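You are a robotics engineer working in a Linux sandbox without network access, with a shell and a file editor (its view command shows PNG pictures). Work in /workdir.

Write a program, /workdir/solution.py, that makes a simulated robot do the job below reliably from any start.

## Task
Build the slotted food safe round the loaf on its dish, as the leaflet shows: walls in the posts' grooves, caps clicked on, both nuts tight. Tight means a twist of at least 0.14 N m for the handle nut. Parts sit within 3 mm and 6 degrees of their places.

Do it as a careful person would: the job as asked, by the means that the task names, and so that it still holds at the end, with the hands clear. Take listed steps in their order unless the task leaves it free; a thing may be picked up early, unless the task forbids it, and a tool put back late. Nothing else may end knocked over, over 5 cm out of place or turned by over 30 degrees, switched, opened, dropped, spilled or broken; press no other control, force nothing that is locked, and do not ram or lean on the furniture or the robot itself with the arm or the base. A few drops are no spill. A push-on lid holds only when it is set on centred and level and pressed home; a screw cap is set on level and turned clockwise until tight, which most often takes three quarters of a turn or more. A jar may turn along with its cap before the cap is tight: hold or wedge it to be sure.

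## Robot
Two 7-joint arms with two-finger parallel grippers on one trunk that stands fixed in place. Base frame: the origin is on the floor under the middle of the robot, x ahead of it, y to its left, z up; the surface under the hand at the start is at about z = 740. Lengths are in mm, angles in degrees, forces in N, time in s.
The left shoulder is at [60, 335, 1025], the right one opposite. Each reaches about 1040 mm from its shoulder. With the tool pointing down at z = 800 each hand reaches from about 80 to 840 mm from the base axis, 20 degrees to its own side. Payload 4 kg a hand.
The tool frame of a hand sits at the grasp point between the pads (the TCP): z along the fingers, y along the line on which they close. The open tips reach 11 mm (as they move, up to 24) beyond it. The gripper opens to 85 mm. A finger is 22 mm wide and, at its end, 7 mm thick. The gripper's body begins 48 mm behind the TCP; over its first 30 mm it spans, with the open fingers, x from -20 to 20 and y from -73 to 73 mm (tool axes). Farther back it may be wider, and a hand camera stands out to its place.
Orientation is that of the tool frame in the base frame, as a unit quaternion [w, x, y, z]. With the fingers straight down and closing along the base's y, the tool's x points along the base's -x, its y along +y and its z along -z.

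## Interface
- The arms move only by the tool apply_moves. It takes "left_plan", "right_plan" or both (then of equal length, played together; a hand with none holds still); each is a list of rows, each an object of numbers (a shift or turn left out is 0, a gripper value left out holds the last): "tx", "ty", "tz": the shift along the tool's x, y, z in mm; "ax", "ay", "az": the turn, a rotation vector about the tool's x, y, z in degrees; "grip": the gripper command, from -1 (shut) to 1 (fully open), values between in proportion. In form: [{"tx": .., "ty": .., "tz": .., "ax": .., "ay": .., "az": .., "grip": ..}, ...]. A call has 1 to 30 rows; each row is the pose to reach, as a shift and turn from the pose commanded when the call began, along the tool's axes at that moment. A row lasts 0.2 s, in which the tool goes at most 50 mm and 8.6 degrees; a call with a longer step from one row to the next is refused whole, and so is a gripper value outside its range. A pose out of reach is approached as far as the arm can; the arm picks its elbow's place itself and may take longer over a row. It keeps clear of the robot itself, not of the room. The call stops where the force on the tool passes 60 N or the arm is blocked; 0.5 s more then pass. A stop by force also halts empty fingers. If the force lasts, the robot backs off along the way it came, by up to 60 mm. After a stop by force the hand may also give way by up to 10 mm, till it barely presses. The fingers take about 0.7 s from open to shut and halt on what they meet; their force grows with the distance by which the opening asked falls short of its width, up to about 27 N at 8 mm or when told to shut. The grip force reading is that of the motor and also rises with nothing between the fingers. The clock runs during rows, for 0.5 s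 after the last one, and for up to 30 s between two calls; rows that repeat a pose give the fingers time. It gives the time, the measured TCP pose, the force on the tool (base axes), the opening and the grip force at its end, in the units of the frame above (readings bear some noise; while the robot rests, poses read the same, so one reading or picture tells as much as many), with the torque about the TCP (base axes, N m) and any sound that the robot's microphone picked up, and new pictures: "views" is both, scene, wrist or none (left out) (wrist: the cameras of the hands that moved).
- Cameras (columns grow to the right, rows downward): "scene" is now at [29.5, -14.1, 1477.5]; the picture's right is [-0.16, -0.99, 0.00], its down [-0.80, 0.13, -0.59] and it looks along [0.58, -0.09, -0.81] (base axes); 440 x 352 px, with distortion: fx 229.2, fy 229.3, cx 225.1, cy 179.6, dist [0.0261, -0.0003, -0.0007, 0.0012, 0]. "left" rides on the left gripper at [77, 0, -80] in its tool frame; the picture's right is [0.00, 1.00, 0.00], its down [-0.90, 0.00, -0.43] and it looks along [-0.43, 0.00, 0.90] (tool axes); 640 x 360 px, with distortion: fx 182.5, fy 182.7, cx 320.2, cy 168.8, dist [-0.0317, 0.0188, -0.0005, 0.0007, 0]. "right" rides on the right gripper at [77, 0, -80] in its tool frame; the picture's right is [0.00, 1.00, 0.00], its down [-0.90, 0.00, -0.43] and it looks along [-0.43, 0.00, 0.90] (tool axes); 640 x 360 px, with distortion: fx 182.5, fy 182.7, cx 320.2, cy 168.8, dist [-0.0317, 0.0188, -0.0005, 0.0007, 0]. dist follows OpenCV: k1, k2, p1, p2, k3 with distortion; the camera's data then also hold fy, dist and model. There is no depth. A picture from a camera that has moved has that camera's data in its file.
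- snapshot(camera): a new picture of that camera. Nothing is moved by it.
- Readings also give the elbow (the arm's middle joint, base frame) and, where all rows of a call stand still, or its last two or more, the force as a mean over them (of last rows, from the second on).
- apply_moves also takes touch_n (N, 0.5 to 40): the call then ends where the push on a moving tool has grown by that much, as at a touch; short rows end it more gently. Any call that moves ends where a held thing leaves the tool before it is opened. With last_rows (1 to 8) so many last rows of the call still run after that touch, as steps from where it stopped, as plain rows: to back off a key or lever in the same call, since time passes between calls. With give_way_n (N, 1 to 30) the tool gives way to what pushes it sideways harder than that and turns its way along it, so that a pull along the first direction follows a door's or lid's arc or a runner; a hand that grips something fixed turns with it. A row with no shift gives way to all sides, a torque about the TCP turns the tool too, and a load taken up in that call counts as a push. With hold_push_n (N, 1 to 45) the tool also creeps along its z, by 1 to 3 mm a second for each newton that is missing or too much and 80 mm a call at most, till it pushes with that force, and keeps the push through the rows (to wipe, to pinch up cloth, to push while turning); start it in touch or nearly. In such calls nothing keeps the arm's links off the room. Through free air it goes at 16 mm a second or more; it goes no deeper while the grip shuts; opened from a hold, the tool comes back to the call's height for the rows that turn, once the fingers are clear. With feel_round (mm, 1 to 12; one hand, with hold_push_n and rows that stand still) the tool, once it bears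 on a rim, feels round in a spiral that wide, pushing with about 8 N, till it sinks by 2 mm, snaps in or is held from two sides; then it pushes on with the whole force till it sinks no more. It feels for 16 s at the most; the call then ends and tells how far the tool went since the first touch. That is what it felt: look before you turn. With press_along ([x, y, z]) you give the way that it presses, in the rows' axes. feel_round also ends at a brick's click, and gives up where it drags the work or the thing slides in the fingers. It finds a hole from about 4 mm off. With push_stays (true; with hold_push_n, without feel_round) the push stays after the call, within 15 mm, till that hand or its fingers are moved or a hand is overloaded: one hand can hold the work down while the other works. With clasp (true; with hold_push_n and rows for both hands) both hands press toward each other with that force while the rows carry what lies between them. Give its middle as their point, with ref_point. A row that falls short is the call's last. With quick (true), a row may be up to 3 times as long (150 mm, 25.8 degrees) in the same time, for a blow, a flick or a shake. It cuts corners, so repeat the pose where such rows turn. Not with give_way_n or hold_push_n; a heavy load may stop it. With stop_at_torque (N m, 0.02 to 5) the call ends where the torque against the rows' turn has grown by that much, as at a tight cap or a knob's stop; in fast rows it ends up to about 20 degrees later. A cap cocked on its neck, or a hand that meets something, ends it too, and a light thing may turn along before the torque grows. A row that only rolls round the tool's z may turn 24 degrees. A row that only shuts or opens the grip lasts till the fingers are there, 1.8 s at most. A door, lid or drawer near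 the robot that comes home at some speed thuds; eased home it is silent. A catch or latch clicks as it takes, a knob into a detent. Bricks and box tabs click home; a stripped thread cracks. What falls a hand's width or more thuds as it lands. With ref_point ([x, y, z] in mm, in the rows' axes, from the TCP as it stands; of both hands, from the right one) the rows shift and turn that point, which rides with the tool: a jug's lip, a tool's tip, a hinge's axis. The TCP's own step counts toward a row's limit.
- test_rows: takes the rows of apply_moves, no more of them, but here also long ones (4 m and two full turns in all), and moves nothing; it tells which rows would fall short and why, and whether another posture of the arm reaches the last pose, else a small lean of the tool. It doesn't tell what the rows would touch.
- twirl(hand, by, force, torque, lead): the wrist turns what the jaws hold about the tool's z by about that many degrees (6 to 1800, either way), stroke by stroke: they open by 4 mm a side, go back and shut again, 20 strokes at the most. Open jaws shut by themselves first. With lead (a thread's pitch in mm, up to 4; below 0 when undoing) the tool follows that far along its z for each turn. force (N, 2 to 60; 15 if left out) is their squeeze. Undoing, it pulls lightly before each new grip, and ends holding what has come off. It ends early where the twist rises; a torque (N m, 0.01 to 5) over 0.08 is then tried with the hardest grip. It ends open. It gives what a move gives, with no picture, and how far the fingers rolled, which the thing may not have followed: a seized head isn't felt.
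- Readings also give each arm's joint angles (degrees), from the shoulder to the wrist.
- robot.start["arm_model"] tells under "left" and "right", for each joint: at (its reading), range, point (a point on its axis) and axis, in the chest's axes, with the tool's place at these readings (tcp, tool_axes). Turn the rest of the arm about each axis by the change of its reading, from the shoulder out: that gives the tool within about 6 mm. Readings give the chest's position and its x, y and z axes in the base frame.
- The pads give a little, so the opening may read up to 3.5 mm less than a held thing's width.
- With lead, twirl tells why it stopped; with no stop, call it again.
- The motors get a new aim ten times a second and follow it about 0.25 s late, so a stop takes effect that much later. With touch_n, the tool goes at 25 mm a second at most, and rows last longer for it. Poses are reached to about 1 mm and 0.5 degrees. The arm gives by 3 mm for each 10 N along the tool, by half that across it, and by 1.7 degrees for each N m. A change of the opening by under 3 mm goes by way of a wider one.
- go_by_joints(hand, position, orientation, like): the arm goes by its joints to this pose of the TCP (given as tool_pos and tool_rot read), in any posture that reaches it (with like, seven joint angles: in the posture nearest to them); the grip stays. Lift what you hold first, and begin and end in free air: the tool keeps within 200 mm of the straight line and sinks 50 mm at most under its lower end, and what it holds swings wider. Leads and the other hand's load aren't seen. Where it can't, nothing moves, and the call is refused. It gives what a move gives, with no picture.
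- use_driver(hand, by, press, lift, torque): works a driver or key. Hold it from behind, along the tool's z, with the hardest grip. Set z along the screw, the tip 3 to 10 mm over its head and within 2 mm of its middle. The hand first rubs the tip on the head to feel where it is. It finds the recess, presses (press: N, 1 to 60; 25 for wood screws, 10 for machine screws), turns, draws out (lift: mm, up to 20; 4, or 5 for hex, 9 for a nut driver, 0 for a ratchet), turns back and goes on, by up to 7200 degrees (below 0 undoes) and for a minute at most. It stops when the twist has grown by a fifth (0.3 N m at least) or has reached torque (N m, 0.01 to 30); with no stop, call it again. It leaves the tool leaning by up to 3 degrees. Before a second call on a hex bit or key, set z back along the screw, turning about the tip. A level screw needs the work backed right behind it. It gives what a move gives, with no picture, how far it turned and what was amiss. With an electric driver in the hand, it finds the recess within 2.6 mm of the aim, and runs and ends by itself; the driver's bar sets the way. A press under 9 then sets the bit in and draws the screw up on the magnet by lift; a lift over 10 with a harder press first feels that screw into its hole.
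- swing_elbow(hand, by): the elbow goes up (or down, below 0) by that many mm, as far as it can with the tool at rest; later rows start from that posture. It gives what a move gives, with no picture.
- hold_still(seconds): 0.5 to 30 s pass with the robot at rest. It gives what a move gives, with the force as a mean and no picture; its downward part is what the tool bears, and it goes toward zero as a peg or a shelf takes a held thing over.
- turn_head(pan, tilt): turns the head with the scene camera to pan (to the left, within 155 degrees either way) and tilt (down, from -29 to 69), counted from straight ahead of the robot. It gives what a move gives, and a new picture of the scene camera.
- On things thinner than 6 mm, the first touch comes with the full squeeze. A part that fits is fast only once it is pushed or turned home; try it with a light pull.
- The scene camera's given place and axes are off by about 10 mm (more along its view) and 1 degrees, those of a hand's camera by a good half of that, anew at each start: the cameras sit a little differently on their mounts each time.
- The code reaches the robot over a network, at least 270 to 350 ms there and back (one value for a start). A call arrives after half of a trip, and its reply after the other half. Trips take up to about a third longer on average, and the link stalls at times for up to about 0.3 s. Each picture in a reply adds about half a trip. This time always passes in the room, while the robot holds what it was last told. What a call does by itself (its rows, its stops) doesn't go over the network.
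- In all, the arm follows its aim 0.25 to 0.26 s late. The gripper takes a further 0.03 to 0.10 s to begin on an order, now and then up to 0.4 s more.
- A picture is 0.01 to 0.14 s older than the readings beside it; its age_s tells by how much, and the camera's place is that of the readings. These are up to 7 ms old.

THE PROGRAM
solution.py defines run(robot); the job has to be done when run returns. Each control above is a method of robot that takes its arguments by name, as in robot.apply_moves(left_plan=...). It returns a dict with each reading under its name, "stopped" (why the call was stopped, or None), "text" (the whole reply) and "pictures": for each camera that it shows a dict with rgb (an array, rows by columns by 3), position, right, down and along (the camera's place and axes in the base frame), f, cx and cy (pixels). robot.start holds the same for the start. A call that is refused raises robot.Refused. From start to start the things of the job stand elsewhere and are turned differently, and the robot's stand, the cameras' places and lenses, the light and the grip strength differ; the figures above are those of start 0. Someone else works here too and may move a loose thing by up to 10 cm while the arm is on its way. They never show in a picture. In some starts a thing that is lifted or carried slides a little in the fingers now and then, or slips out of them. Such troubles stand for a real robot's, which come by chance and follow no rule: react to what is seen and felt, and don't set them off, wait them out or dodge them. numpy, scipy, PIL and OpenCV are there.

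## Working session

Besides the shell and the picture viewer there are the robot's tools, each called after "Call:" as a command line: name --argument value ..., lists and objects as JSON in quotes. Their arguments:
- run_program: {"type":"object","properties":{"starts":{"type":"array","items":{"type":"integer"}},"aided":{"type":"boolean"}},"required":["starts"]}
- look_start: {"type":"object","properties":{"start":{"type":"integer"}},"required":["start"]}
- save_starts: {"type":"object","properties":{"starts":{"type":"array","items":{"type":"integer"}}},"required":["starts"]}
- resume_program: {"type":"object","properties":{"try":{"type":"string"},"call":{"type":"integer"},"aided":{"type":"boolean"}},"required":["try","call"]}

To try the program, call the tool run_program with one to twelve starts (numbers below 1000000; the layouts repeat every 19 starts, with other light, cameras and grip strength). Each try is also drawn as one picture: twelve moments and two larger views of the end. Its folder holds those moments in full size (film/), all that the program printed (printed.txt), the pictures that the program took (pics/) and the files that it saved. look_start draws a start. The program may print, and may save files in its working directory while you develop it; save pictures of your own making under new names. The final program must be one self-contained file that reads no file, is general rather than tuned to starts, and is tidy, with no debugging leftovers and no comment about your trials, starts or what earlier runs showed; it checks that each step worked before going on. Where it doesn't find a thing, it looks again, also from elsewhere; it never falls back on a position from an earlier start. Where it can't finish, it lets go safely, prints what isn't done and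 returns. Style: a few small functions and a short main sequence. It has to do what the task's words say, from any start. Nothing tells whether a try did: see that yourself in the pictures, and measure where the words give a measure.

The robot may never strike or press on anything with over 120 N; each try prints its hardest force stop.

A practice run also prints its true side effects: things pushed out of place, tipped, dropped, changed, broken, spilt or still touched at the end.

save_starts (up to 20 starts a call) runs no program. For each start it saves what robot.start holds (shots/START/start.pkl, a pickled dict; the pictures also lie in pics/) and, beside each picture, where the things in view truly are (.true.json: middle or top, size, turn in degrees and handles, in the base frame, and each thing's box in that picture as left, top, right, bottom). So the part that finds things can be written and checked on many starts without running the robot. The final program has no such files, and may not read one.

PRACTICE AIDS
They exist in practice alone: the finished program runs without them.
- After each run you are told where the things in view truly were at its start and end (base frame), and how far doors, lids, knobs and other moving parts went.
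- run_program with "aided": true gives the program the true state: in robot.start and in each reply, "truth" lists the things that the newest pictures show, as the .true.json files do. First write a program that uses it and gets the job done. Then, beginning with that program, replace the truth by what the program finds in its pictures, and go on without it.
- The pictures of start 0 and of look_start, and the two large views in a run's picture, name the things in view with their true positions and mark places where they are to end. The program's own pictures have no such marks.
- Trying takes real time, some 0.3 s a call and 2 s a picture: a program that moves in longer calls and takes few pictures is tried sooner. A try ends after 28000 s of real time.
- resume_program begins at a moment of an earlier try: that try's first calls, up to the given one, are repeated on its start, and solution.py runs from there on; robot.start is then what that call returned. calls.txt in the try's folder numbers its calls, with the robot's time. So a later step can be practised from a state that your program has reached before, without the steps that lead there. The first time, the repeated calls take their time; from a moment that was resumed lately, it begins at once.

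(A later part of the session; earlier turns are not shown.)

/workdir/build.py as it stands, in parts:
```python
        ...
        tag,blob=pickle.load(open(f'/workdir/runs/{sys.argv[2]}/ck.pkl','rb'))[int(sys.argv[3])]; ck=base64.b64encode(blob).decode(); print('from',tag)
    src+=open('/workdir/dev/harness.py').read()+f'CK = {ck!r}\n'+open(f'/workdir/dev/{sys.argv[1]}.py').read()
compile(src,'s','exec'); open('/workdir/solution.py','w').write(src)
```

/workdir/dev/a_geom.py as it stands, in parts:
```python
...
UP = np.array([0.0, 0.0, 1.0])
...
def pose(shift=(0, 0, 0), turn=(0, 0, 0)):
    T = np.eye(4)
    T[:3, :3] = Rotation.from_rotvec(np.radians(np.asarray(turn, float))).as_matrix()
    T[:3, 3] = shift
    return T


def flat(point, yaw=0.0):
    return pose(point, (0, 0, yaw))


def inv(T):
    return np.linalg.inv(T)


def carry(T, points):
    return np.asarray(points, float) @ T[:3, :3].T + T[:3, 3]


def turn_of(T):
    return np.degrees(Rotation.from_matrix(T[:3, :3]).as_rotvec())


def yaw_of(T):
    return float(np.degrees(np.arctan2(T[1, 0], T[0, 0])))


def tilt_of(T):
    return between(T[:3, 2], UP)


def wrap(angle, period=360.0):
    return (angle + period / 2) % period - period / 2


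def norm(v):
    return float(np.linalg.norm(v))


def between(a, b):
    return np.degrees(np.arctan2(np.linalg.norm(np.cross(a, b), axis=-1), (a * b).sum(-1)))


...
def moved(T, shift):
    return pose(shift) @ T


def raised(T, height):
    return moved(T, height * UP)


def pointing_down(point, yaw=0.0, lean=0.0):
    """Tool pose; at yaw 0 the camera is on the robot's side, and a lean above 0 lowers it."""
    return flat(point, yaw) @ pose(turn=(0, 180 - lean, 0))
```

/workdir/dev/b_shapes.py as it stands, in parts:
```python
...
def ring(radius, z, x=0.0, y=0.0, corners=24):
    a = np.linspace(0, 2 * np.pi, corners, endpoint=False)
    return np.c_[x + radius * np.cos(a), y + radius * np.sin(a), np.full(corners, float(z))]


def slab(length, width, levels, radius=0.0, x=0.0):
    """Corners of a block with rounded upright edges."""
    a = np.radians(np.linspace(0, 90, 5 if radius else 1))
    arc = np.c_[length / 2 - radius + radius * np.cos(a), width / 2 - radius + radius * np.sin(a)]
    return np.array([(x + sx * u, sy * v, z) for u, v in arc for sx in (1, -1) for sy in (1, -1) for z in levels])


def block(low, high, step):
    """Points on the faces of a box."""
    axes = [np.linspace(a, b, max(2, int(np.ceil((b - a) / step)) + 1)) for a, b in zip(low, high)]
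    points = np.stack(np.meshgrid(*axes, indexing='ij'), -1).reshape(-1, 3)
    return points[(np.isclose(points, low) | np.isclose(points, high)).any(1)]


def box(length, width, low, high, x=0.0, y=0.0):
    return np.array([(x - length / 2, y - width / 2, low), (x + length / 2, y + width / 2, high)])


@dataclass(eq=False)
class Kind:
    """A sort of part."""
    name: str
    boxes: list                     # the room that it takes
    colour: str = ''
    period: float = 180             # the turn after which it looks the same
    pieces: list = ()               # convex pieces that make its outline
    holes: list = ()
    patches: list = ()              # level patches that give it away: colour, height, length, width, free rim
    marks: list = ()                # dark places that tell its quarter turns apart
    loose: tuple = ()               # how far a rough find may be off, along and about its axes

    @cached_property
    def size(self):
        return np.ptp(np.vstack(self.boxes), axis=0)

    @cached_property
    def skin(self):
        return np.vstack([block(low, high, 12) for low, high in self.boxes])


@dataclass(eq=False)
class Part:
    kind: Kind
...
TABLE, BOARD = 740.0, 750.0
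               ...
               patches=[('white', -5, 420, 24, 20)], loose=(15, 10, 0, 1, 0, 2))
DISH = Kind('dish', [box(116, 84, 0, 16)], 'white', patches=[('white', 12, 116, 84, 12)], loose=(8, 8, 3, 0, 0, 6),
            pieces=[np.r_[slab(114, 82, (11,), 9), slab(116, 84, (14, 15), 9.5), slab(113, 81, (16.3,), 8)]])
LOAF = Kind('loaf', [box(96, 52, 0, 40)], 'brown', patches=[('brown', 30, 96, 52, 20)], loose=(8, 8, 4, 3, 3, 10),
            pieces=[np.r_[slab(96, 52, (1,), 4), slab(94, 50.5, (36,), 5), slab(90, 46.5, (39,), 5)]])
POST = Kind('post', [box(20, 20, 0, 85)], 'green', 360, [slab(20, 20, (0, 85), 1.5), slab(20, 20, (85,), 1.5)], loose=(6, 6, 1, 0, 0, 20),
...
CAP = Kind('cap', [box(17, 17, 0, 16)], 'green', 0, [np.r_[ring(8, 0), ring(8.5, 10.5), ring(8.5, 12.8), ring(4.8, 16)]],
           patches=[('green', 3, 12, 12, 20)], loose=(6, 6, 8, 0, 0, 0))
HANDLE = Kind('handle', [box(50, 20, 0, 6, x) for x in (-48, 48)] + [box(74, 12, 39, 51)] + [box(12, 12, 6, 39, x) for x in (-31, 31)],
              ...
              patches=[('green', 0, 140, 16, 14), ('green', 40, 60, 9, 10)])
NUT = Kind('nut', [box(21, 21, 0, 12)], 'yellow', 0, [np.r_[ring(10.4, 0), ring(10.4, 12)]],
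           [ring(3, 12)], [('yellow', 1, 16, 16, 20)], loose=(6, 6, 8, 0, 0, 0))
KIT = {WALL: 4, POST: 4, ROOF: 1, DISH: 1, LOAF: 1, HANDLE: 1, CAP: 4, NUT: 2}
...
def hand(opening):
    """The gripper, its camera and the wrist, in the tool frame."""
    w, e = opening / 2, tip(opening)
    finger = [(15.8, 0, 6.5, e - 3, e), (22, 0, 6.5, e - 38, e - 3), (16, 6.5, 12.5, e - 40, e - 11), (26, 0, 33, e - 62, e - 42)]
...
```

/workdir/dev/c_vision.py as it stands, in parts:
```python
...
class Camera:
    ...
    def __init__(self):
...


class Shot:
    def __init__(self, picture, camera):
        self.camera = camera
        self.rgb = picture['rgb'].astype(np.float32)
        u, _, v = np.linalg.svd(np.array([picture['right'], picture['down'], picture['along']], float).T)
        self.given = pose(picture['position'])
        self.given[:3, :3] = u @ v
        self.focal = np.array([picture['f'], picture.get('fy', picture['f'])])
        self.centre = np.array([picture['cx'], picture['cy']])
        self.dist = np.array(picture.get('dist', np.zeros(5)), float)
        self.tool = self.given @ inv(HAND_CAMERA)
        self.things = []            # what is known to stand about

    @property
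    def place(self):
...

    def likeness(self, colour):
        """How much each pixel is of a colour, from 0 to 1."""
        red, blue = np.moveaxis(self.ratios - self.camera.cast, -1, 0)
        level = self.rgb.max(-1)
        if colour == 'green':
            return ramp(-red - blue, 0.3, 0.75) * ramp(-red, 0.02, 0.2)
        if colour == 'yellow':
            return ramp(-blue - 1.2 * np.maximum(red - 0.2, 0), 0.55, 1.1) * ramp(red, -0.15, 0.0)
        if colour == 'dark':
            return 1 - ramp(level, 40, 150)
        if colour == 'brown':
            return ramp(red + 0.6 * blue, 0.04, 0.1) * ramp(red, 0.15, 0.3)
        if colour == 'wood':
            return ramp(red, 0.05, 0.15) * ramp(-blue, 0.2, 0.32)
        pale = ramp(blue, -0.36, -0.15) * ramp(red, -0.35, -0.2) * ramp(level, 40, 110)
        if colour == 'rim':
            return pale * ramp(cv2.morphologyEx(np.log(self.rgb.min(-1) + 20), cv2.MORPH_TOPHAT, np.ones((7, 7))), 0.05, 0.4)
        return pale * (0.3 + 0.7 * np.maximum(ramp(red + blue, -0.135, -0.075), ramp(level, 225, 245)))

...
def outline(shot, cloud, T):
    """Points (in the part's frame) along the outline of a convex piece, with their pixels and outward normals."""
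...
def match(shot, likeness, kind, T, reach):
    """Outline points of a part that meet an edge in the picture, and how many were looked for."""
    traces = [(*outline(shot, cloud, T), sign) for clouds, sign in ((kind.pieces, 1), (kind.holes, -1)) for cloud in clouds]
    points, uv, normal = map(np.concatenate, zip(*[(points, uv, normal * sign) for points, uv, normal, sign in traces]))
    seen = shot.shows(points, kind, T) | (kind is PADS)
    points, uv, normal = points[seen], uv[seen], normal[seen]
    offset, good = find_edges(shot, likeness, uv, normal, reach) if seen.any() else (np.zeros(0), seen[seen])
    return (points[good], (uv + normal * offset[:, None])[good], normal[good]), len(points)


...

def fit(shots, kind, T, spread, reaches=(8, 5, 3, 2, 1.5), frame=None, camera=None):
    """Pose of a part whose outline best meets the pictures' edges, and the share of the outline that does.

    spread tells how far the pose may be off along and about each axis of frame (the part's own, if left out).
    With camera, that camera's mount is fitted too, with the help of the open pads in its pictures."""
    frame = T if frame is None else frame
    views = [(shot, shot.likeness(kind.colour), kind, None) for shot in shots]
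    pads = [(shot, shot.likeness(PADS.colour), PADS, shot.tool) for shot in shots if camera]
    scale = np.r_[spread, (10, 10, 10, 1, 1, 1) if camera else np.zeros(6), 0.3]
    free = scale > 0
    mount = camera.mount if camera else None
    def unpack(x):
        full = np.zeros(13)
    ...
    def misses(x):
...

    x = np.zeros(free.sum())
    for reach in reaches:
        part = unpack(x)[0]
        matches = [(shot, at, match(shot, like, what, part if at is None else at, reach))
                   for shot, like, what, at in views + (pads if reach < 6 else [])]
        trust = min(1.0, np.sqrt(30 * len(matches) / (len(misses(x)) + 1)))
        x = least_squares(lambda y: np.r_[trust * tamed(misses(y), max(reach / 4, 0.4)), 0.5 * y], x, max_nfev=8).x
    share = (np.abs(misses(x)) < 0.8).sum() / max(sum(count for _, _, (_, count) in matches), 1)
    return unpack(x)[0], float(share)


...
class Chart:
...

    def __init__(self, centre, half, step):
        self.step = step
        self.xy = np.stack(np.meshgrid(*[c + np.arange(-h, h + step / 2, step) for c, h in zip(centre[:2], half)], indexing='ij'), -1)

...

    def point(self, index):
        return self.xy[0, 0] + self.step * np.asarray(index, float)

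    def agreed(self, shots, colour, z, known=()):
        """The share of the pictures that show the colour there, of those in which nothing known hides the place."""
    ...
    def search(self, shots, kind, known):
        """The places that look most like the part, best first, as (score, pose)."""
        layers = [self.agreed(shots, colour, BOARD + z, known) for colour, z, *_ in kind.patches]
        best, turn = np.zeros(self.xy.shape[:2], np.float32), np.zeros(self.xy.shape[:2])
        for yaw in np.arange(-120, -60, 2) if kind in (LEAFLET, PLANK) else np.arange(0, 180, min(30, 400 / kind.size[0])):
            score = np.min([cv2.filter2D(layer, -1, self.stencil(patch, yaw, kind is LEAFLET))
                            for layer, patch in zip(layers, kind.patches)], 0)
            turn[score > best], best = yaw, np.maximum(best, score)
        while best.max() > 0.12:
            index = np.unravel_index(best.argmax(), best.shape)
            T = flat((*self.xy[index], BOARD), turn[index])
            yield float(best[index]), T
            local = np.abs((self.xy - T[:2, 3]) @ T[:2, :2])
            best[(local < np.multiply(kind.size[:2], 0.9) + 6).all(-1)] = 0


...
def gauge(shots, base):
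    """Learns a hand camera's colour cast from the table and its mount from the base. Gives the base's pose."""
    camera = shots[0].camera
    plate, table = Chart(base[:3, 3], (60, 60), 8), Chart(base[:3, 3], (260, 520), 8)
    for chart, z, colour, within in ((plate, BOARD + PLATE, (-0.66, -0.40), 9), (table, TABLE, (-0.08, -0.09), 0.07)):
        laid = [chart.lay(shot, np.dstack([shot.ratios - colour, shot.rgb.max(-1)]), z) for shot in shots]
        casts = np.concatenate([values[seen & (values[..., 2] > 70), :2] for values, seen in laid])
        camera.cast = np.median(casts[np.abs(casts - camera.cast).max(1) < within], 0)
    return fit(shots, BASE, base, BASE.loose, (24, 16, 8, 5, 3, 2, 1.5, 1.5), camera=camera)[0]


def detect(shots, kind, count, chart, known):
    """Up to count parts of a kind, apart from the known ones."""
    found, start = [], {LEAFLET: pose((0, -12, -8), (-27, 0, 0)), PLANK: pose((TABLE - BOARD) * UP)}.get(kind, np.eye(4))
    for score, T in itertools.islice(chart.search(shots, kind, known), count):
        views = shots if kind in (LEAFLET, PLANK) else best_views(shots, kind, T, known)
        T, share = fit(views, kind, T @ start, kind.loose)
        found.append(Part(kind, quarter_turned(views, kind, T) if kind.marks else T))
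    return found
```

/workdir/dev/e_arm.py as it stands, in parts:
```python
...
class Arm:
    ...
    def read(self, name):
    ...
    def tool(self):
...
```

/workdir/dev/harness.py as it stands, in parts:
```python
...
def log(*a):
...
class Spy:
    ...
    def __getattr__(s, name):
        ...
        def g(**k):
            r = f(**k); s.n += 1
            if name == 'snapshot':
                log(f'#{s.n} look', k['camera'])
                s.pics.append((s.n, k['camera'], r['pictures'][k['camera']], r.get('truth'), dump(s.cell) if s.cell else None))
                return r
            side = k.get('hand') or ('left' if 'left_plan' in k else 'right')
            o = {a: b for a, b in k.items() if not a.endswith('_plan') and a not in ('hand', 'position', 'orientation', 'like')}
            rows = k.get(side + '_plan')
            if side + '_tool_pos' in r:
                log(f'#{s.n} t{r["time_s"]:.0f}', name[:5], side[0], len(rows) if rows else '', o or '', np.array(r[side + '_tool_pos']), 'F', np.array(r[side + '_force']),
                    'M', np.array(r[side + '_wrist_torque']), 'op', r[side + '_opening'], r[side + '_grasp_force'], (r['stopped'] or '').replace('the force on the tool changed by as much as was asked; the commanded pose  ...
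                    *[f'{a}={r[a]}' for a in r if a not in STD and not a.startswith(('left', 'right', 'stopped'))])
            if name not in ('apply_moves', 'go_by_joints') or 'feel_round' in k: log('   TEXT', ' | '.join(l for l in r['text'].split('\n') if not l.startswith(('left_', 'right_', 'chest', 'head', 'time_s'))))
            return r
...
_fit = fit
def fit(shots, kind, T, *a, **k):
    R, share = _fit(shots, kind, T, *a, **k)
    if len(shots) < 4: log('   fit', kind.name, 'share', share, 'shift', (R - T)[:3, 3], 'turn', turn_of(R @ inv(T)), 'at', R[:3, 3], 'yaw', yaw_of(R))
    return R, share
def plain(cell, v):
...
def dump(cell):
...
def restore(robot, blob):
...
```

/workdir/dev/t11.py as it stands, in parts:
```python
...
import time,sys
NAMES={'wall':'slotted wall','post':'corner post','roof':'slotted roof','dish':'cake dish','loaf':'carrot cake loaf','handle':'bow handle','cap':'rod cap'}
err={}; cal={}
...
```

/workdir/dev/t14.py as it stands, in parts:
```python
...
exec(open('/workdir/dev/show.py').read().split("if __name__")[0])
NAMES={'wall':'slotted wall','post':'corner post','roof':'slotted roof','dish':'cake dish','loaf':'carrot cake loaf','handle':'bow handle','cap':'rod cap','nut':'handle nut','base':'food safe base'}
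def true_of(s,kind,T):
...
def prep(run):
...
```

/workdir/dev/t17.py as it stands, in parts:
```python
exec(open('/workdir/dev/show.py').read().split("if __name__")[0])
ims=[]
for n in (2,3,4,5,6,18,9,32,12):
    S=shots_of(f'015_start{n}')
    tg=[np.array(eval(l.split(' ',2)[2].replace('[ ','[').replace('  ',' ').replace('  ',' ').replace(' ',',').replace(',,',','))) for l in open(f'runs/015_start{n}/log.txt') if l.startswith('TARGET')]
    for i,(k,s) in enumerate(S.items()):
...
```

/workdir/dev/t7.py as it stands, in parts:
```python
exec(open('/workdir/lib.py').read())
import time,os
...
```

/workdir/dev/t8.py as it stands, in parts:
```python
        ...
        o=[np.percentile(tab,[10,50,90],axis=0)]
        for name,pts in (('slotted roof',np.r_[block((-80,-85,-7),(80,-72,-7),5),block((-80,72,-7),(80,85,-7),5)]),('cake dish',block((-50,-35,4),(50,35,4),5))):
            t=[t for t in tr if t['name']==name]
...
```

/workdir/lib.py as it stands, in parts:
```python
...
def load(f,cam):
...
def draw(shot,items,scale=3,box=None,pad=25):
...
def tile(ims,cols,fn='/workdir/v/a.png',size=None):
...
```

View /workdir/v/a.png

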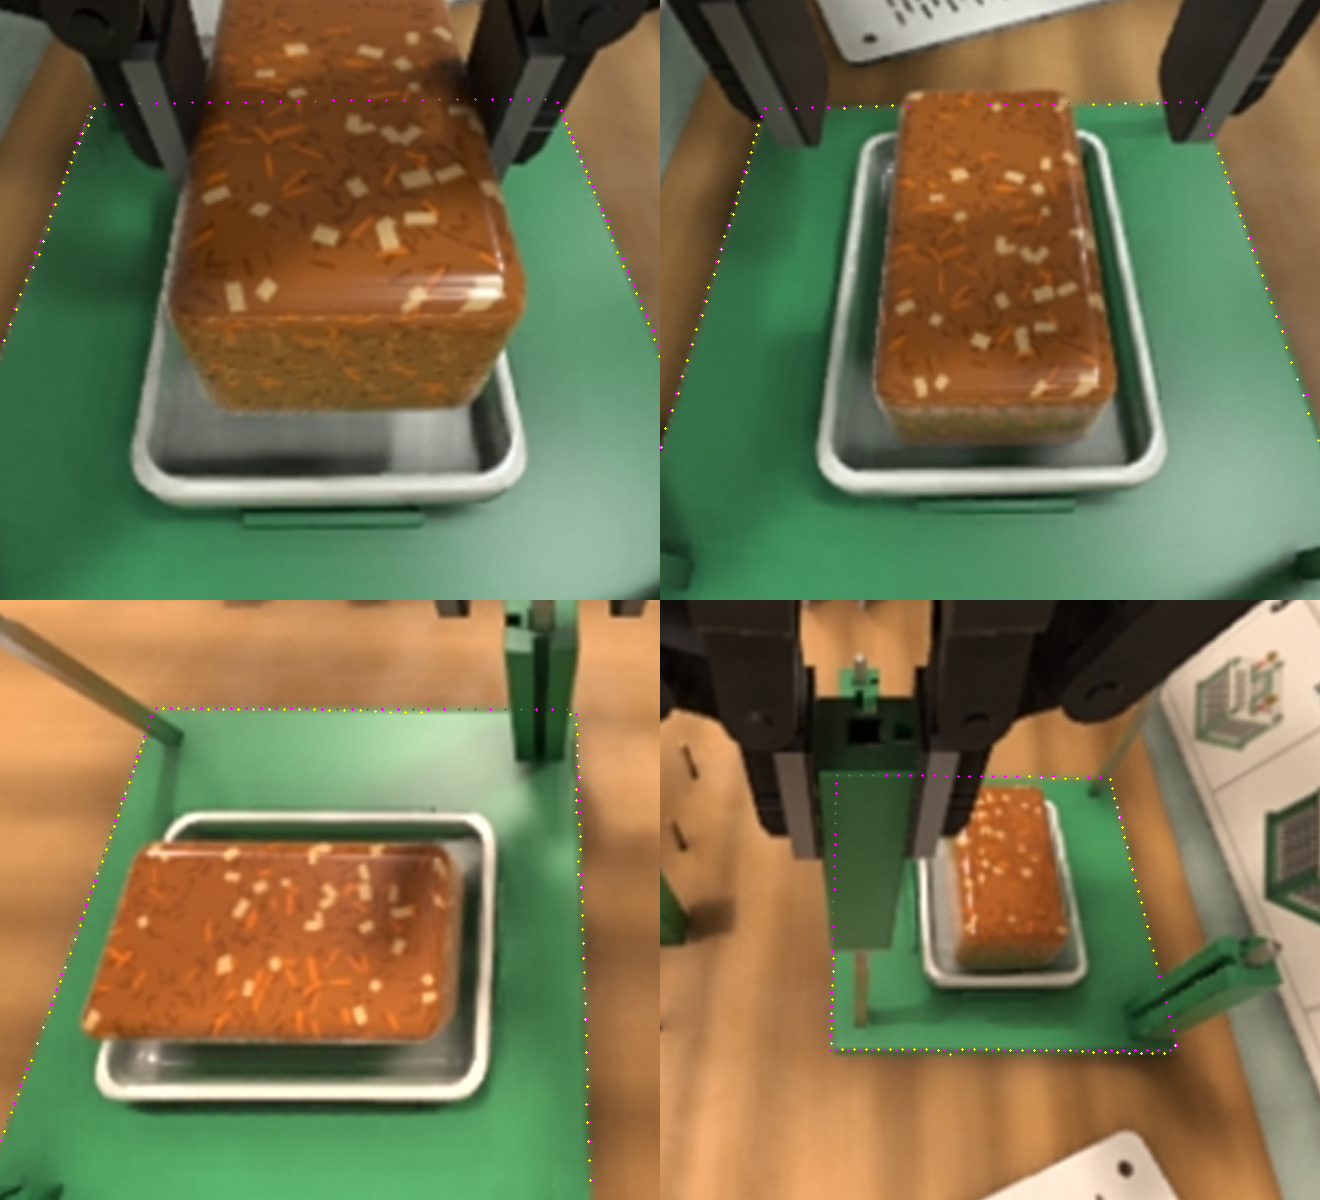

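```bash
cd /workdir && cat > dev/t19.py <<'E'
exec(open('/workdir/dev/t14.py').read().split("if __name__=='__main__':\n  S=prep")[0])
S=prep('012_start10')
def rbox(L,W,H,r,rt,rb,taper=0):
    out=[]
    for a in np.radians((0,30,60,90)):
        i=rt*(1-np.cos(a)); out.append(slab(L-2*i-taper,W-2*i-taper,(H-rt+rt*np.sin(a),),max(r-i,0.5)))
        i=rb*(1-np.cos(a)); out.append(slab(L-2*i,W-2*i,(rb-rb*np.sin(a),),max(r-i,0.5)))
    return np.vstack(out)
old=LOAF.pieces
def test(pieces,show=False):
    LOAF.pieces=pieces; out=[]; ims=[]
    for n in (44,50,56,87,71,95,102,132):
        s=S[n]; t=[t for t in s.truth if 'loaf' in t['name']]
        if not t: continue
        t=t[0]; T0=flat(np.array(t['centre'])-(0,0,20),t['yaw']); s.things=[p for p in s.things if p.kind is not LOAF]
        T,sh=_fit([s],LOAF,T0,(2,2,0.3,0.3,0.3,3),(5,3,2,1.5)); out.append(np.r_[sh,(T-T0)[:2,3]])
        if show:
            im=draw(s,[(LOAF,T)],3,'auto'); ims.append(im)
    if show: tile(ims,4,size=(400,400))
    return np.array(out)
o=test(old); print('old',o[:,0].mean().round(2),o.T)
for args in [(5,5,5),(4,4,4),(3,3,3),(6,6,6),(5,5,1),(4,4,1),(4,4,2),(5,4,3),(4,5,3),(4,4,4,1),(4,4,4,2)]:
    o=test([rbox(96,52,40,*args)]); print(args,o[:,0].mean().round(2),o[:,0],np.abs(o[:,1:]).mean().round(2))
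print(test([rbox(96,52,40,4,4,4)],True).T)
E
python3 dev/t19.py
```

```text
old 0.65 [[ 0.63  0.49  0.76  0.69  0.59  0.6   0.67  0.79]
 [-0.24 -1.22 -0.1   0.55 -0.38  0.72  0.33  0.13]
 [ 1.72 -0.13  1.28  1.01  0.5  -0.63 -0.57 -0.08]]
(5, 5, 5) 0.64 [0.57 0.45 0.75 0.66 0.7  0.66 0.64 0.72] 0.8
(4, 4, 4) 0.61 [0.54 0.34 0.73 0.68 0.64 0.59 0.64 0.71] 0.99
(3, 3, 3) 0.59 [0.52 0.28 0.7  0.64 0.67 0.55 0.68 0.69] 1.27
(6, 6, 6) 0.65 [0.57 0.46 0.78 0.68 0.67 0.62 0.7  0.72] 0.61
(5, 5, 1) 0.63 [0.58 0.44 0.75 0.66 0.7  0.61 0.61 0.72] 0.83
(4, 4, 1) 0.62 [0.56 0.36 0.73 0.69 0.64 0.54 0.7  0.73] 1.03
(4, 4, 2) 0.61 [0.56 0.35 0.73 0.68 0.64 0.55 0.67 0.7 ] 1.03
(5, 4, 3) 0.64 [0.59 0.36 0.76 0.68 0.64 0.66 0.71 0.69] 0.95
(4, 5, 3) 0.62 [0.54 0.41 0.74 0.65 0.64 0.59 0.68 0.72] 0.88
(4, 4, 4, 1) 0.63 [0.55 0.43 0.76 0.67 0.62 0.62 0.64 0.7 ] 0.84
(4, 4, 4, 2) 0.65 [0.6  0.47 0.8  0.58 0.62 0.63 0.7  0.75] 0.73
[[ 0.54  0.34  0.73  0.68  0.64  0.59  0.64  0.71]
 [ 0.34 -1.5  -0.11  0.41  0.98 -0.33 -0.98  1.59]
 [ 0.61 -0.05  1.68  2.05  1.47 -2.02 -0.01  1.74]]
```

View /workdir/v/a.png

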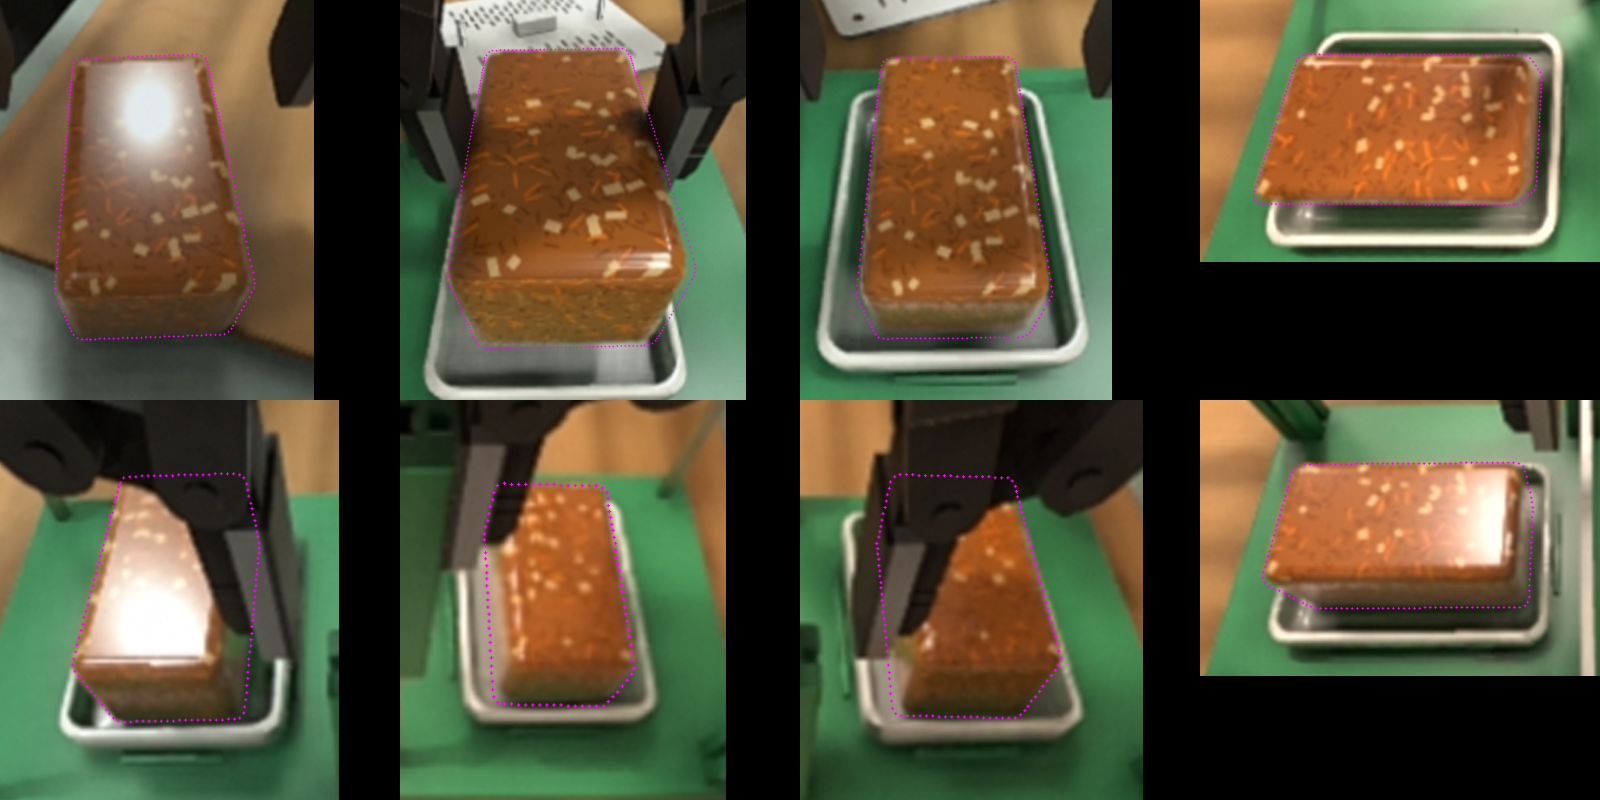

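```bash
cd /workdir && cat > dev/t20.py <<'E'
exec(open('/workdir/dev/t19.py').read().split("o=test(old)")[0])
def model(p):
    L,W,z,r,i,z2,L0,W0=p
    top=np.r_[slab(L,W,(z,),r),slab(L-2*i,W-2*i,(z2,),r)]
    return [np.r_[slab(L0,W0,(1,),4),top],top]
p=np.array([95,51,35,4.5,3,39,95,51.]); step=np.array([1,0.7,1,1,1,1,1.5,1.5])
def sc(p):
    o=test(model(p)); return o[:,0].mean()-0.1*np.abs(o[:,1:]).mean(),o
best,o=sc(p); print(best)
for it in range(3):
    for k in range(8):
        for sg in (1,-1):
            q=p.copy(); q[k]+=sg*step[k]; v,oo=sc(q)
            if v>best: best,p,o=v,q,oo; break
    print(best,p,flush=True); step*=0.75
print(o.T); print(test(model(p)[1:]).T); test(model(p),True)
E
python3 dev/t20.py
```

```text
0.6100146011095109
0.626744083280731 [95.  51.7 35.   5.5  3.  40.  95.  51. ]
0.6281403713427776 [95.   51.7  34.25  5.5   3.75 40.   95.   51.  ]
0.6281403713427776 [95.   51.7  34.25  5.5   3.75 40.   95.   51.  ]
[[ 0.63  0.56  0.78  0.71  0.64  0.67  0.79  0.7 ]
 [ 0.04 -1.25 -0.15  0.39 -0.82  0.81  0.62 -0.07]
 [ 1.47 -0.89  0.61  0.25  0.18 -0.4  -0.56 -0.34]]
[[ 0.61  0.58  0.79  0.71  0.77  0.66  0.88  0.63]
 [-0.08 -1.29 -0.14  0.4  -1.18  0.83  0.64 -0.1 ]
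 [ 1.66 -2.02  0.6   0.29 -0.13 -0.4  -0.68 -0.23]]
```

View /workdir/v/a.png

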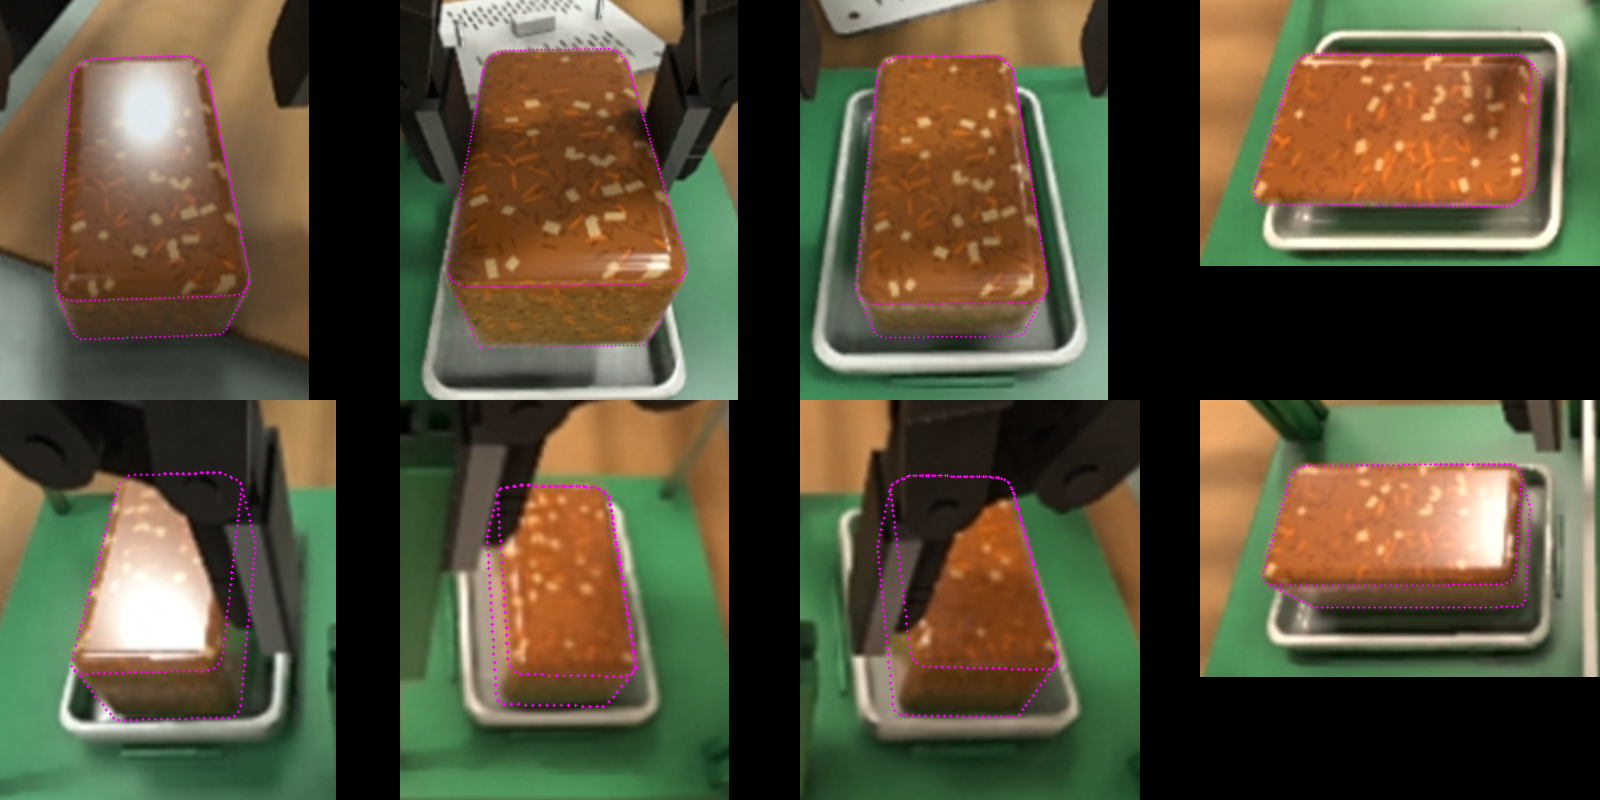

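```bash
cd /workdir && cp -r dev dev_old1 && python3 - <<'E'
import re
def sub(f,a,b,n=1):
    s=open(f).read(); assert a in s,(f,a); open(f,'w').write(s.replace(a,b,n))
g='dev/a_geom.py'
sub(g,'''def pointing_down(''','''def turned(T, turn, point):
    """The pose, turned about a point by a rotation vector of the base frame."""
    return pose(point, turn) @ moved(T, -np.asarray(point, float))


def pointing_down(''')
b='dev/b_shapes.py'
sub(b,'''    loose: tuple = ()               # how far a rough find may be off, along and about its axes
''','''    loose: tuple = ()               # how far a rough find may be off, along and about its axes
    tumbles: tuple = ()             # the tilts at which it may lie when it has fallen over
''')
sub(b,'''    @cached_property
    def skin(self):
        return np.vstack([block(low, high, 12) for low, high in self.boxes])
''','''    @cached_property
    def skin(self):
        return np.vstack([block(low, high, 12) for low, high in self.boxes] if self.period else self.pieces)

    def middle(self, T):
        return carry(T, UP * self.size[2] / 2)

    def resting(self, T, level):
        """The pose, raised or lowered till the part just touches that level."""
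        return raised(T, level - carry(T, self.skin)[:, 2].min())
''')
sub(b,"loose=(8, 8, 3, 0, 0, 6),","loose=(8, 8, 3, 1, 1, 6),")
sub(b,'''LOAF = Kind('loaf', [box(96, 52, 0, 40)], 'brown', patches=[('brown', 30, 96, 52, 20)], loose=(8, 8, 4, 3, 3, 10),
            pieces=[np.r_[slab(96, 52, (1,), 4), slab(94, 50.5, (36,), 5), slab(90, 46.5, (39,), 5)]])''',
'''CRUST = np.r_[slab(95, 51.7, (34.5,), 5.5), slab(88, 44.5, (40,), 5.5)]
LOAF = Kind('loaf', [box(96, 52, 0, 40)], 'brown', patches=[('brown', 30, 96, 52, 20)], loose=(8, 8, 4, 3, 3, 10),
            pieces=[np.r_[slab(95, 51, (1,), 4), CRUST], CRUST])''')
sub(b,'''           patches=[('green', 3, 12, 12, 20)], loose=(6, 6, 8, 0, 0, 0))''','''           [ring(3.7, 0)], [('green', 3, 12, 12, 20)], loose=(6, 6, 8, 0, 0, 0), tumbles=(45, 90, 135, 180))''')
sub(b,'''[np.r_[ring(10.4, 0), ring(10.4, 12)]],
           [ring(3, 12)], [('yellow', 1, 16, 16, 20)], loose=(6, 6, 8, 0, 0, 0))''','''[np.r_[ring(10.4, 0), ring(10.4, 12)]],
           [ring(3, 0), ring(3, 12)], [('yellow', 1, 16, 16, 20)], loose=(6, 6, 8, 0, 0, 0), tumbles=(40, 80))''')
c='dev/c_vision.py'
sub(c,'''    traces = [(*outline(shot, cloud, T), sign) for clouds, sign in ((kind.pieces, 1), (kind.holes, -1)) for cloud in clouds]
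''','''    eye = (inv(T) @ shot.place)[:3, 3]
    holes = [hole for hole in kind.holes if between(eye - hole[0], UP if hole[0, 2] else -UP) < 65]
    traces = [(*outline(shot, cloud, T), sign) for clouds, sign in ((kind.pieces, 1), (holes, -1)) for cloud in clouds]
''')
sub(c,'''def fit(shots, kind, T, spread, reaches=(8, 5, 3, 2, 1.5), frame=None, camera=None):
    """Pose of a part whose outline best meets the pictures' edges, and the share of the outline that does.
''','''@dataclass
class Fit:
    at: np.ndarray
    met: int                        # outline points that lie on an edge of a picture
    shown: int                      # outline points in view

    @property
    def share(self):
        return self.met / max(self.shown, 1)

    @property
    def score(self):
        return self.met - (self.shown - self.met) / 2


CLOSE, MEDIUM, WIDE = (3, 2, 1.5), (8, 5, 3, 2, 1.5), (24, 16, 8, 5, 3, 2, 1.5, 1.5)


def fit(shots, kind, T, spread, reaches=MEDIUM, frame=None, camera=None):
    """The pose near T at which a part's outline best meets the pictures' edges, looked for within these reaches in turn.
''')
sub(c,'''    share = (np.abs(misses(x)) < 0.8).sum() / max(sum(count for _, _, (_, count) in matches), 1)
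    return unpack(x)[0], float(share)
''','''    return Fit(unpack(x)[0], int((np.abs(misses(x)) < 0.8).sum()), sum(count for _, _, (_, count) in matches))


def fit_tumbled(shots, kind, T):
    """The best fit of a small round part near T, whichever way up it lies."""
    fits = []
    for tilt in (0, *kind.tumbles):
        for yaw in range(0, 360, 60) if tilt % 180 else [0]:
            frame = flat(kind.middle(fits[0].at if fits else T), yaw)
            start = frame @ pose(turn=(0, tilt, 0)) @ pose(-UP * kind.size[2] / 2)
            free = (0, 12, 20) if tilt % 180 else (0, 0, 0)
            fits.append(fit(shots, kind, start, (6, 6, 6, *free), MEDIUM if fits else WIDE[1:], frame))
    return max(fits, key=lambda found: found.score * (1 if abs(found.at[2, 2]) > 0.9999 else 0.9))
''')
sub(c,'''    def likeness(self, colour):
        """How much each pixel is of a colour, from 0 to 1."""
''','''    def likeness(self, colour):
        """How much each pixel is of a colour, from 0 to 1."""
        key = colour, *self.camera.cast
        if key not in self.colours:
            self.colours[key] = self.colour_map(colour)
        return self.colours[key]

    def colour_map(self, colour):
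''')
sub(c,'''        self.things = []            # what is known to stand about
''','''        self.things = []            # what is known to stand about
        self.colours = {}
''')
sub(c,"BASE.loose, (24, 16, 8, 5, 3, 2, 1.5, 1.5), camera=camera)[0]","BASE.loose, WIDE, camera=camera).at")
sub(c,'''    def __init__(self, centre, half, step):
        self.step = step
''','''    def __init__(self, centre, half, step, level=BOARD):
        self.step, self.level = step, level
''')
sub(c,"self.agreed(shots, colour, BOARD + z, known)","self.agreed(shots, colour, self.level + z, known)")
sub(c,"T = flat((*self.xy[index], BOARD), turn[index])","T = flat((*self.xy[index], self.level), turn[index])")
sub(c,'''    def point(self, index):
        return self.xy[0, 0] + self.step * np.asarray(index, float)

''','')
sub(c,"        T, share = fit(views, kind, T @ start, kind.loose)\n","        T = fit(views, kind, T @ start, kind.loose).at\n")
h='dev/harness.py'
sub(h,'''    R, share = _fit(shots, kind, T, *a, **k)
    if len(shots) < 4: log('   fit', kind.name, 'share', share, 'shift', (R - T)[:3, 3], 'turn', turn_of(R @ inv(T)), 'at', R[:3, 3], 'yaw', yaw_of(R))
    return R, share''','''    F = _fit(shots, kind, T, *a, **k); R = F.at
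    if len(shots) < 4 and not QUIET: log('   fit', kind.name, 'share', F.share, F.shown, 'shift', (R - T)[:3, 3].round(1), 'turn', turn_of(R @ inv(T)).round(1), 'at', R[:3, 3].round(1), 'yaw', yaw_of(R))
    return F
QUIET = []
_tumbled = fit_tumbled
def fit_tumbled(shots, kind, T):
    QUIET.append(1); F = _tumbled(shots, kind, T); QUIET.pop()
    log('   tumbled', kind.name, 'share', F.share, F.shown, 'mid', kind.middle(F.at).round(1), 'was', kind.middle(T).round(1), 'tilt', float(tilt_of(F.at)), 'yaw', yaw_of(F.at))
    return F''')
sub(h,"s.pics.append((s.n, k['camera'], r['pictures'][k['camera']], r.get('truth'), dump(s.cell) if s.cell else None))",
"pic = r['pictures'][k['camera']]\n                s.pics.append((s.n, k['camera'], {**pic, 'rgb': cv2.imencode('.webp', pic['rgb'], [cv2.IMWRITE_WEBP_QUALITY, 101])[1], 'opening': r.get(k['camera'] + '_opening')}, r.get('truth'), dump(s.cell) if s.cell else None))")
E
cat > dev/show.py <<'E'
exec(open('/workdir/lib.py').read()); exec(open('/workdir/dev/harness.py').read())
import sys,re
class Rb: start={}; n=0
NAMES={'wall':'slotted wall','post':'corner post','roof':'slotted roof','dish':'cake dish','loaf':'carrot cake loaf','handle':'bow handle','cap':'rod cap','nut':'handle nut','base':'food safe base'}
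def true_of(s,kind,T):
    mid=carry(T,UP*{'base':55,'roof':11}.get(kind.name,kind.size[2]/2)); c=[t for t in s.truth or [] if t['name']==NAMES[kind.name] and norm(mid-t['centre'])<20]
    return np.r_[mid-c[0]['centre'],wrap(yaw_of(T)-c[0]['yaw'],kind.period) if kind.period else 0,tilt_of(T),c[0]['tilt']].round(1) if c else None
def shots_of(run):
    out={}; ops={}; op={}
    for l in open(f'/workdir/runs/{run}/log.txt'):
        m=re.match(r'#(\d+) t\d+ \S+ ([lr]) .* op ([\d.]+)',l)
        if m: op[m[2]]=float(m[3])
        m=re.match(r'#(\d+) look (.)',l)
        if m: ops[int(m[1])]=op.get(m[2],85)
    for n,side,pic,truth,blob in pickle.load(open(f'/workdir/runs/{run}/pics.pkl','rb')):
        if pic['rgb'].ndim<3: pic['rgb']=cv2.imdecode(pic['rgb'],1)
        cell=restore(Rb(),blob); arm=cell.arms[side=='left']; s=Shot(pic,arm.camera); s.cell,s.arm,s.truth=cell,arm,truth; out[n]=s
        if arm.held: arm.held.at=s.tool@arm.in_hand
        s.things=[Part(p.kind,p.at) for p in cell.parts]+[Part(hand(round(ops.get(n,85))),s.tool)]
    return out
if __name__=='__main__':
    S=shots_of(sys.argv[1]); ims=[]
    for n in map(int,sys.argv[2:]):
        s=S[n]; items=[(s.arm.held.kind,s.tool@s.arm.in_hand)] if s.arm.held else []
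        im=draw(s,items,2)[100:,340:940]; im=(255*(im/255.)**0.7).astype(np.uint8); cv2.putText(im,str(n),(5,25),0,0.8,(255,255,0),2); ims.append(im)
    tile(ims,min(len(ims),3))
E
cat > dev/t21.py <<'E'
exec(open('/workdir/dev/show.py').read().split("if __name__")[0])
ims=[]
for n in (2,3,4,5,6,18,9,32,12):
    S=list(shots_of(f'015_start{n}').values())
    tg=[np.array(list(map(float,re.findall(r'-?\d+\.\d*',l)))) for l in open(f'runs/015_start{n}/log.txt') if l.startswith('TARGET')]
    for i,p in enumerate(tg):
        sh=S[3*i:3*i+3]; part=min(sh[0].cell.parts,key=lambda q:norm(q.at[:3,3]-p))
        for s in sh: s.things=[t for t in s.things if norm(t.at[:3,3]-p)>1]+[s.cell.board]
        for pair in ((0,1),(1,2),(0,2)):
            t=time.time(); F=_tumbled([sh[k] for k in pair],part.kind,part.at)
            print(n,part.kind.name,pair,round(F.share,2),F.shown,part.kind.middle(F.at).round(1),'axis',F.at[:3,2],round(tilt_of(F.at)),'low',round(carry(F.at,part.kind.skin)[:,2].min(),1),round(time.time()-t,1))
        for s in sh:
            im=draw(s,[(part.kind,F.at)],5,'auto',10); cv2.putText(im,f'{n}',(3,15),0,0.5,(255,255,0),1); ims.append(im)
tile(ims,9,size=(170,170))
E
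python3 dev/t21.py
```

```text
2 cap (0, 1) 0.87 105 [730.3 279.6 748. ] axis [ 0.  0. -1.] 180 low 740.0 1.2
2 cap (1, 2) 0.82 104 [730.5 279.8 748. ] axis [ 0.  0. -1.] 180 low 740.0 1.3
2 cap (0, 2) 0.9 105 [730.5 279.8 747.7] axis [ 0.01 -0.01 -1.  ] 180 low 739.7 1.2
2 nut (0, 1) 0.94 102 [ 310.1 -156.2  746. ] axis [-0.    0.01  1.  ] 0 low 739.9 0.8
2 nut (1, 2) 0.93 99 [ 310.1 -156.3  745.9] axis [0. 0. 1.] 0 low 739.9 0.8
2 nut (0, 2) 0.92 106 [ 310.2 -156.2  746. ] axis [0. 0. 1.] 0 low 740.0 0.8
3 nut (0, 1) 0.59 80 [258.9 216.7 748.1] axis [ 0.64 -0.44  0.63] 51 low 736.3 0.8
3 nut (1, 2) 0.77 104 [258.5 217.5 746.1] axis [0. 0. 1.] 0 low 740.1 0.9
3 nut (0, 2) 0.78 103 [258.5 217.5 746.3] axis [ 0.   -0.02  1.  ] 1 low 740.0 0.8
4 nut (0, 1) 0.87 114 [211.5 174.8 750.4] axis [-0.53 -0.04  0.85] 32 low 739.9 0.8
4 nut (1, 2) 0.94 115 [211.5 174.7 750.4] axis [-0.5   0.02  0.87] 30 low 740.0 0.8
4 nut (0, 2) 0.9 111 [211.7 175.1 750.5] axis [-0.54 -0.05  0.84] 33 low 739.9 0.8
5 nut (0, 1) 0.93 94 [260.2 -77.4 750.2] axis [-1.   -0.05 -0.  ] 90 low 739.8 0.8
5 nut (1, 2) 0.81 77 [259.9 -77.3 749.7] axis [ 1.    0.04 -0.03] 92 low 739.1 0.8
5 nut (0, 2) 0.87 95 [260.1 -77.3 750.4] axis [-1.   -0.04 -0.01] 91 low 739.9 0.8
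6 cap (0, 1) 0.67 106 [477.5 402.4 747.9] axis [ 0.  0. -1.] 180 low 739.9 1.2
6 cap (1, 2) 0.66 105 [477.5 402.4 748.2] axis [ 0.  0. -1.] 180 low 740.2 1.2
6 cap (0, 2) 0.91 111 [477.6 402.3 748. ] axis [ 0.  0. -1.] 180 low 740.0 1.2
6 nut (0, 1) 0.81 103 [610.1 385.1 749.7] axis [-0.05 -1.    0.02] 89 low 739.2 0.9
6 nut (1, 2) 0.9 92 [609.9 384.9 750. ] axis [ 0.05  1.   -0.03] 92 low 739.4 0.9
6 nut (0, 2) 0.86 107 [609.9 384.9 750.1] axis [0.05 1.   0.01] 90 low 739.7 1.0
18 nut (0, 1) 0.93 109 [214.4 -88.7 751.2] axis [-0.61  0.04  0.79] 38 low 740.1 1.0
18 nut (1, 2) 0.86 96 [214.5 -88.4 751.2] axis [-0.64  0.01  0.77] 40 low 740.0 0.9
18 nut (0, 2) 0.92 104 [214.4 -88.3 751.3] axis [-0.63 -0.04  0.78] 39 low 740.1 1.0
9 nut (0, 1) 0.47 87 [ 210.6 -104.2  743.7] axis [ 0.97 -0.01 -0.22] 103 low 732.2 0.9
9 nut (1, 2) 0.43 94 [ 204.8 -107.2  736.6] axis [-0.23 -0.03  0.97] 13 low 728.3 0.9
9 nut (0, 2) 0.87 97 [ 209.5 -104.2  745.8] axis [0. 0. 1.] 0 low 739.8 0.9
32 nut (0, 1) 0.56 84 [421.5 387.1 741.6] axis [ 0.08  0.96 -0.28] 107 low 730.0 0.9
32 nut (1, 2) 0.6 98 [421.6 384.5 744.9] axis [0. 0. 1.] 0 low 738.9 0.8
32 nut (0, 2) 0.96 102 [421.4 384.9 745.8] axis [0. 0. 1.] 0 low 739.8 0.8
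32 nut (0, 1) 0.78 111 [579.6 361.6 756. ] axis [0.02 0.01 1.  ] 1 low 749.8 0.8
32 nut (1, 2) 0.6 110 [580.4 362.  757.7] axis [-0.26  0.14  0.95] 17 low 748.9 0.9
32 nut (0, 2) 0.92 111 [579.8 361.7 755.8] axis [0. 0. 1.] 0 low 749.8 0.8
12 nut (0, 1) 0.42 95 [492.   24.8 755.2] axis [0.33 0.71 0.62] 52 low 743.3 0.9
12 nut (1, 2) 0.73 112 [492.3  25.6 755.8] axis [-0.05 -0.05  1.  ] 4 low 749.1 0.9
12 nut (0, 2) 0.5 70 [495.8  23.2 749.5] axis [0. 0. 1.] 0 low 743.5 0.8
12 nut (0, 1) 0.39 23 [323.2 291.4 739.9] axis [-0.85 -0.01  0.53] 58 low 727.9 0.8
12 nut (1, 2) 0.61 101 [323.2 290.4 755.7] axis [0. 0. 1.] 0 low 749.7 0.9
12 nut (0, 2) 0.61 88 [322.8 290.4 756.6] axis [0. 0. 1.] 0 low 750.6 0.9
```

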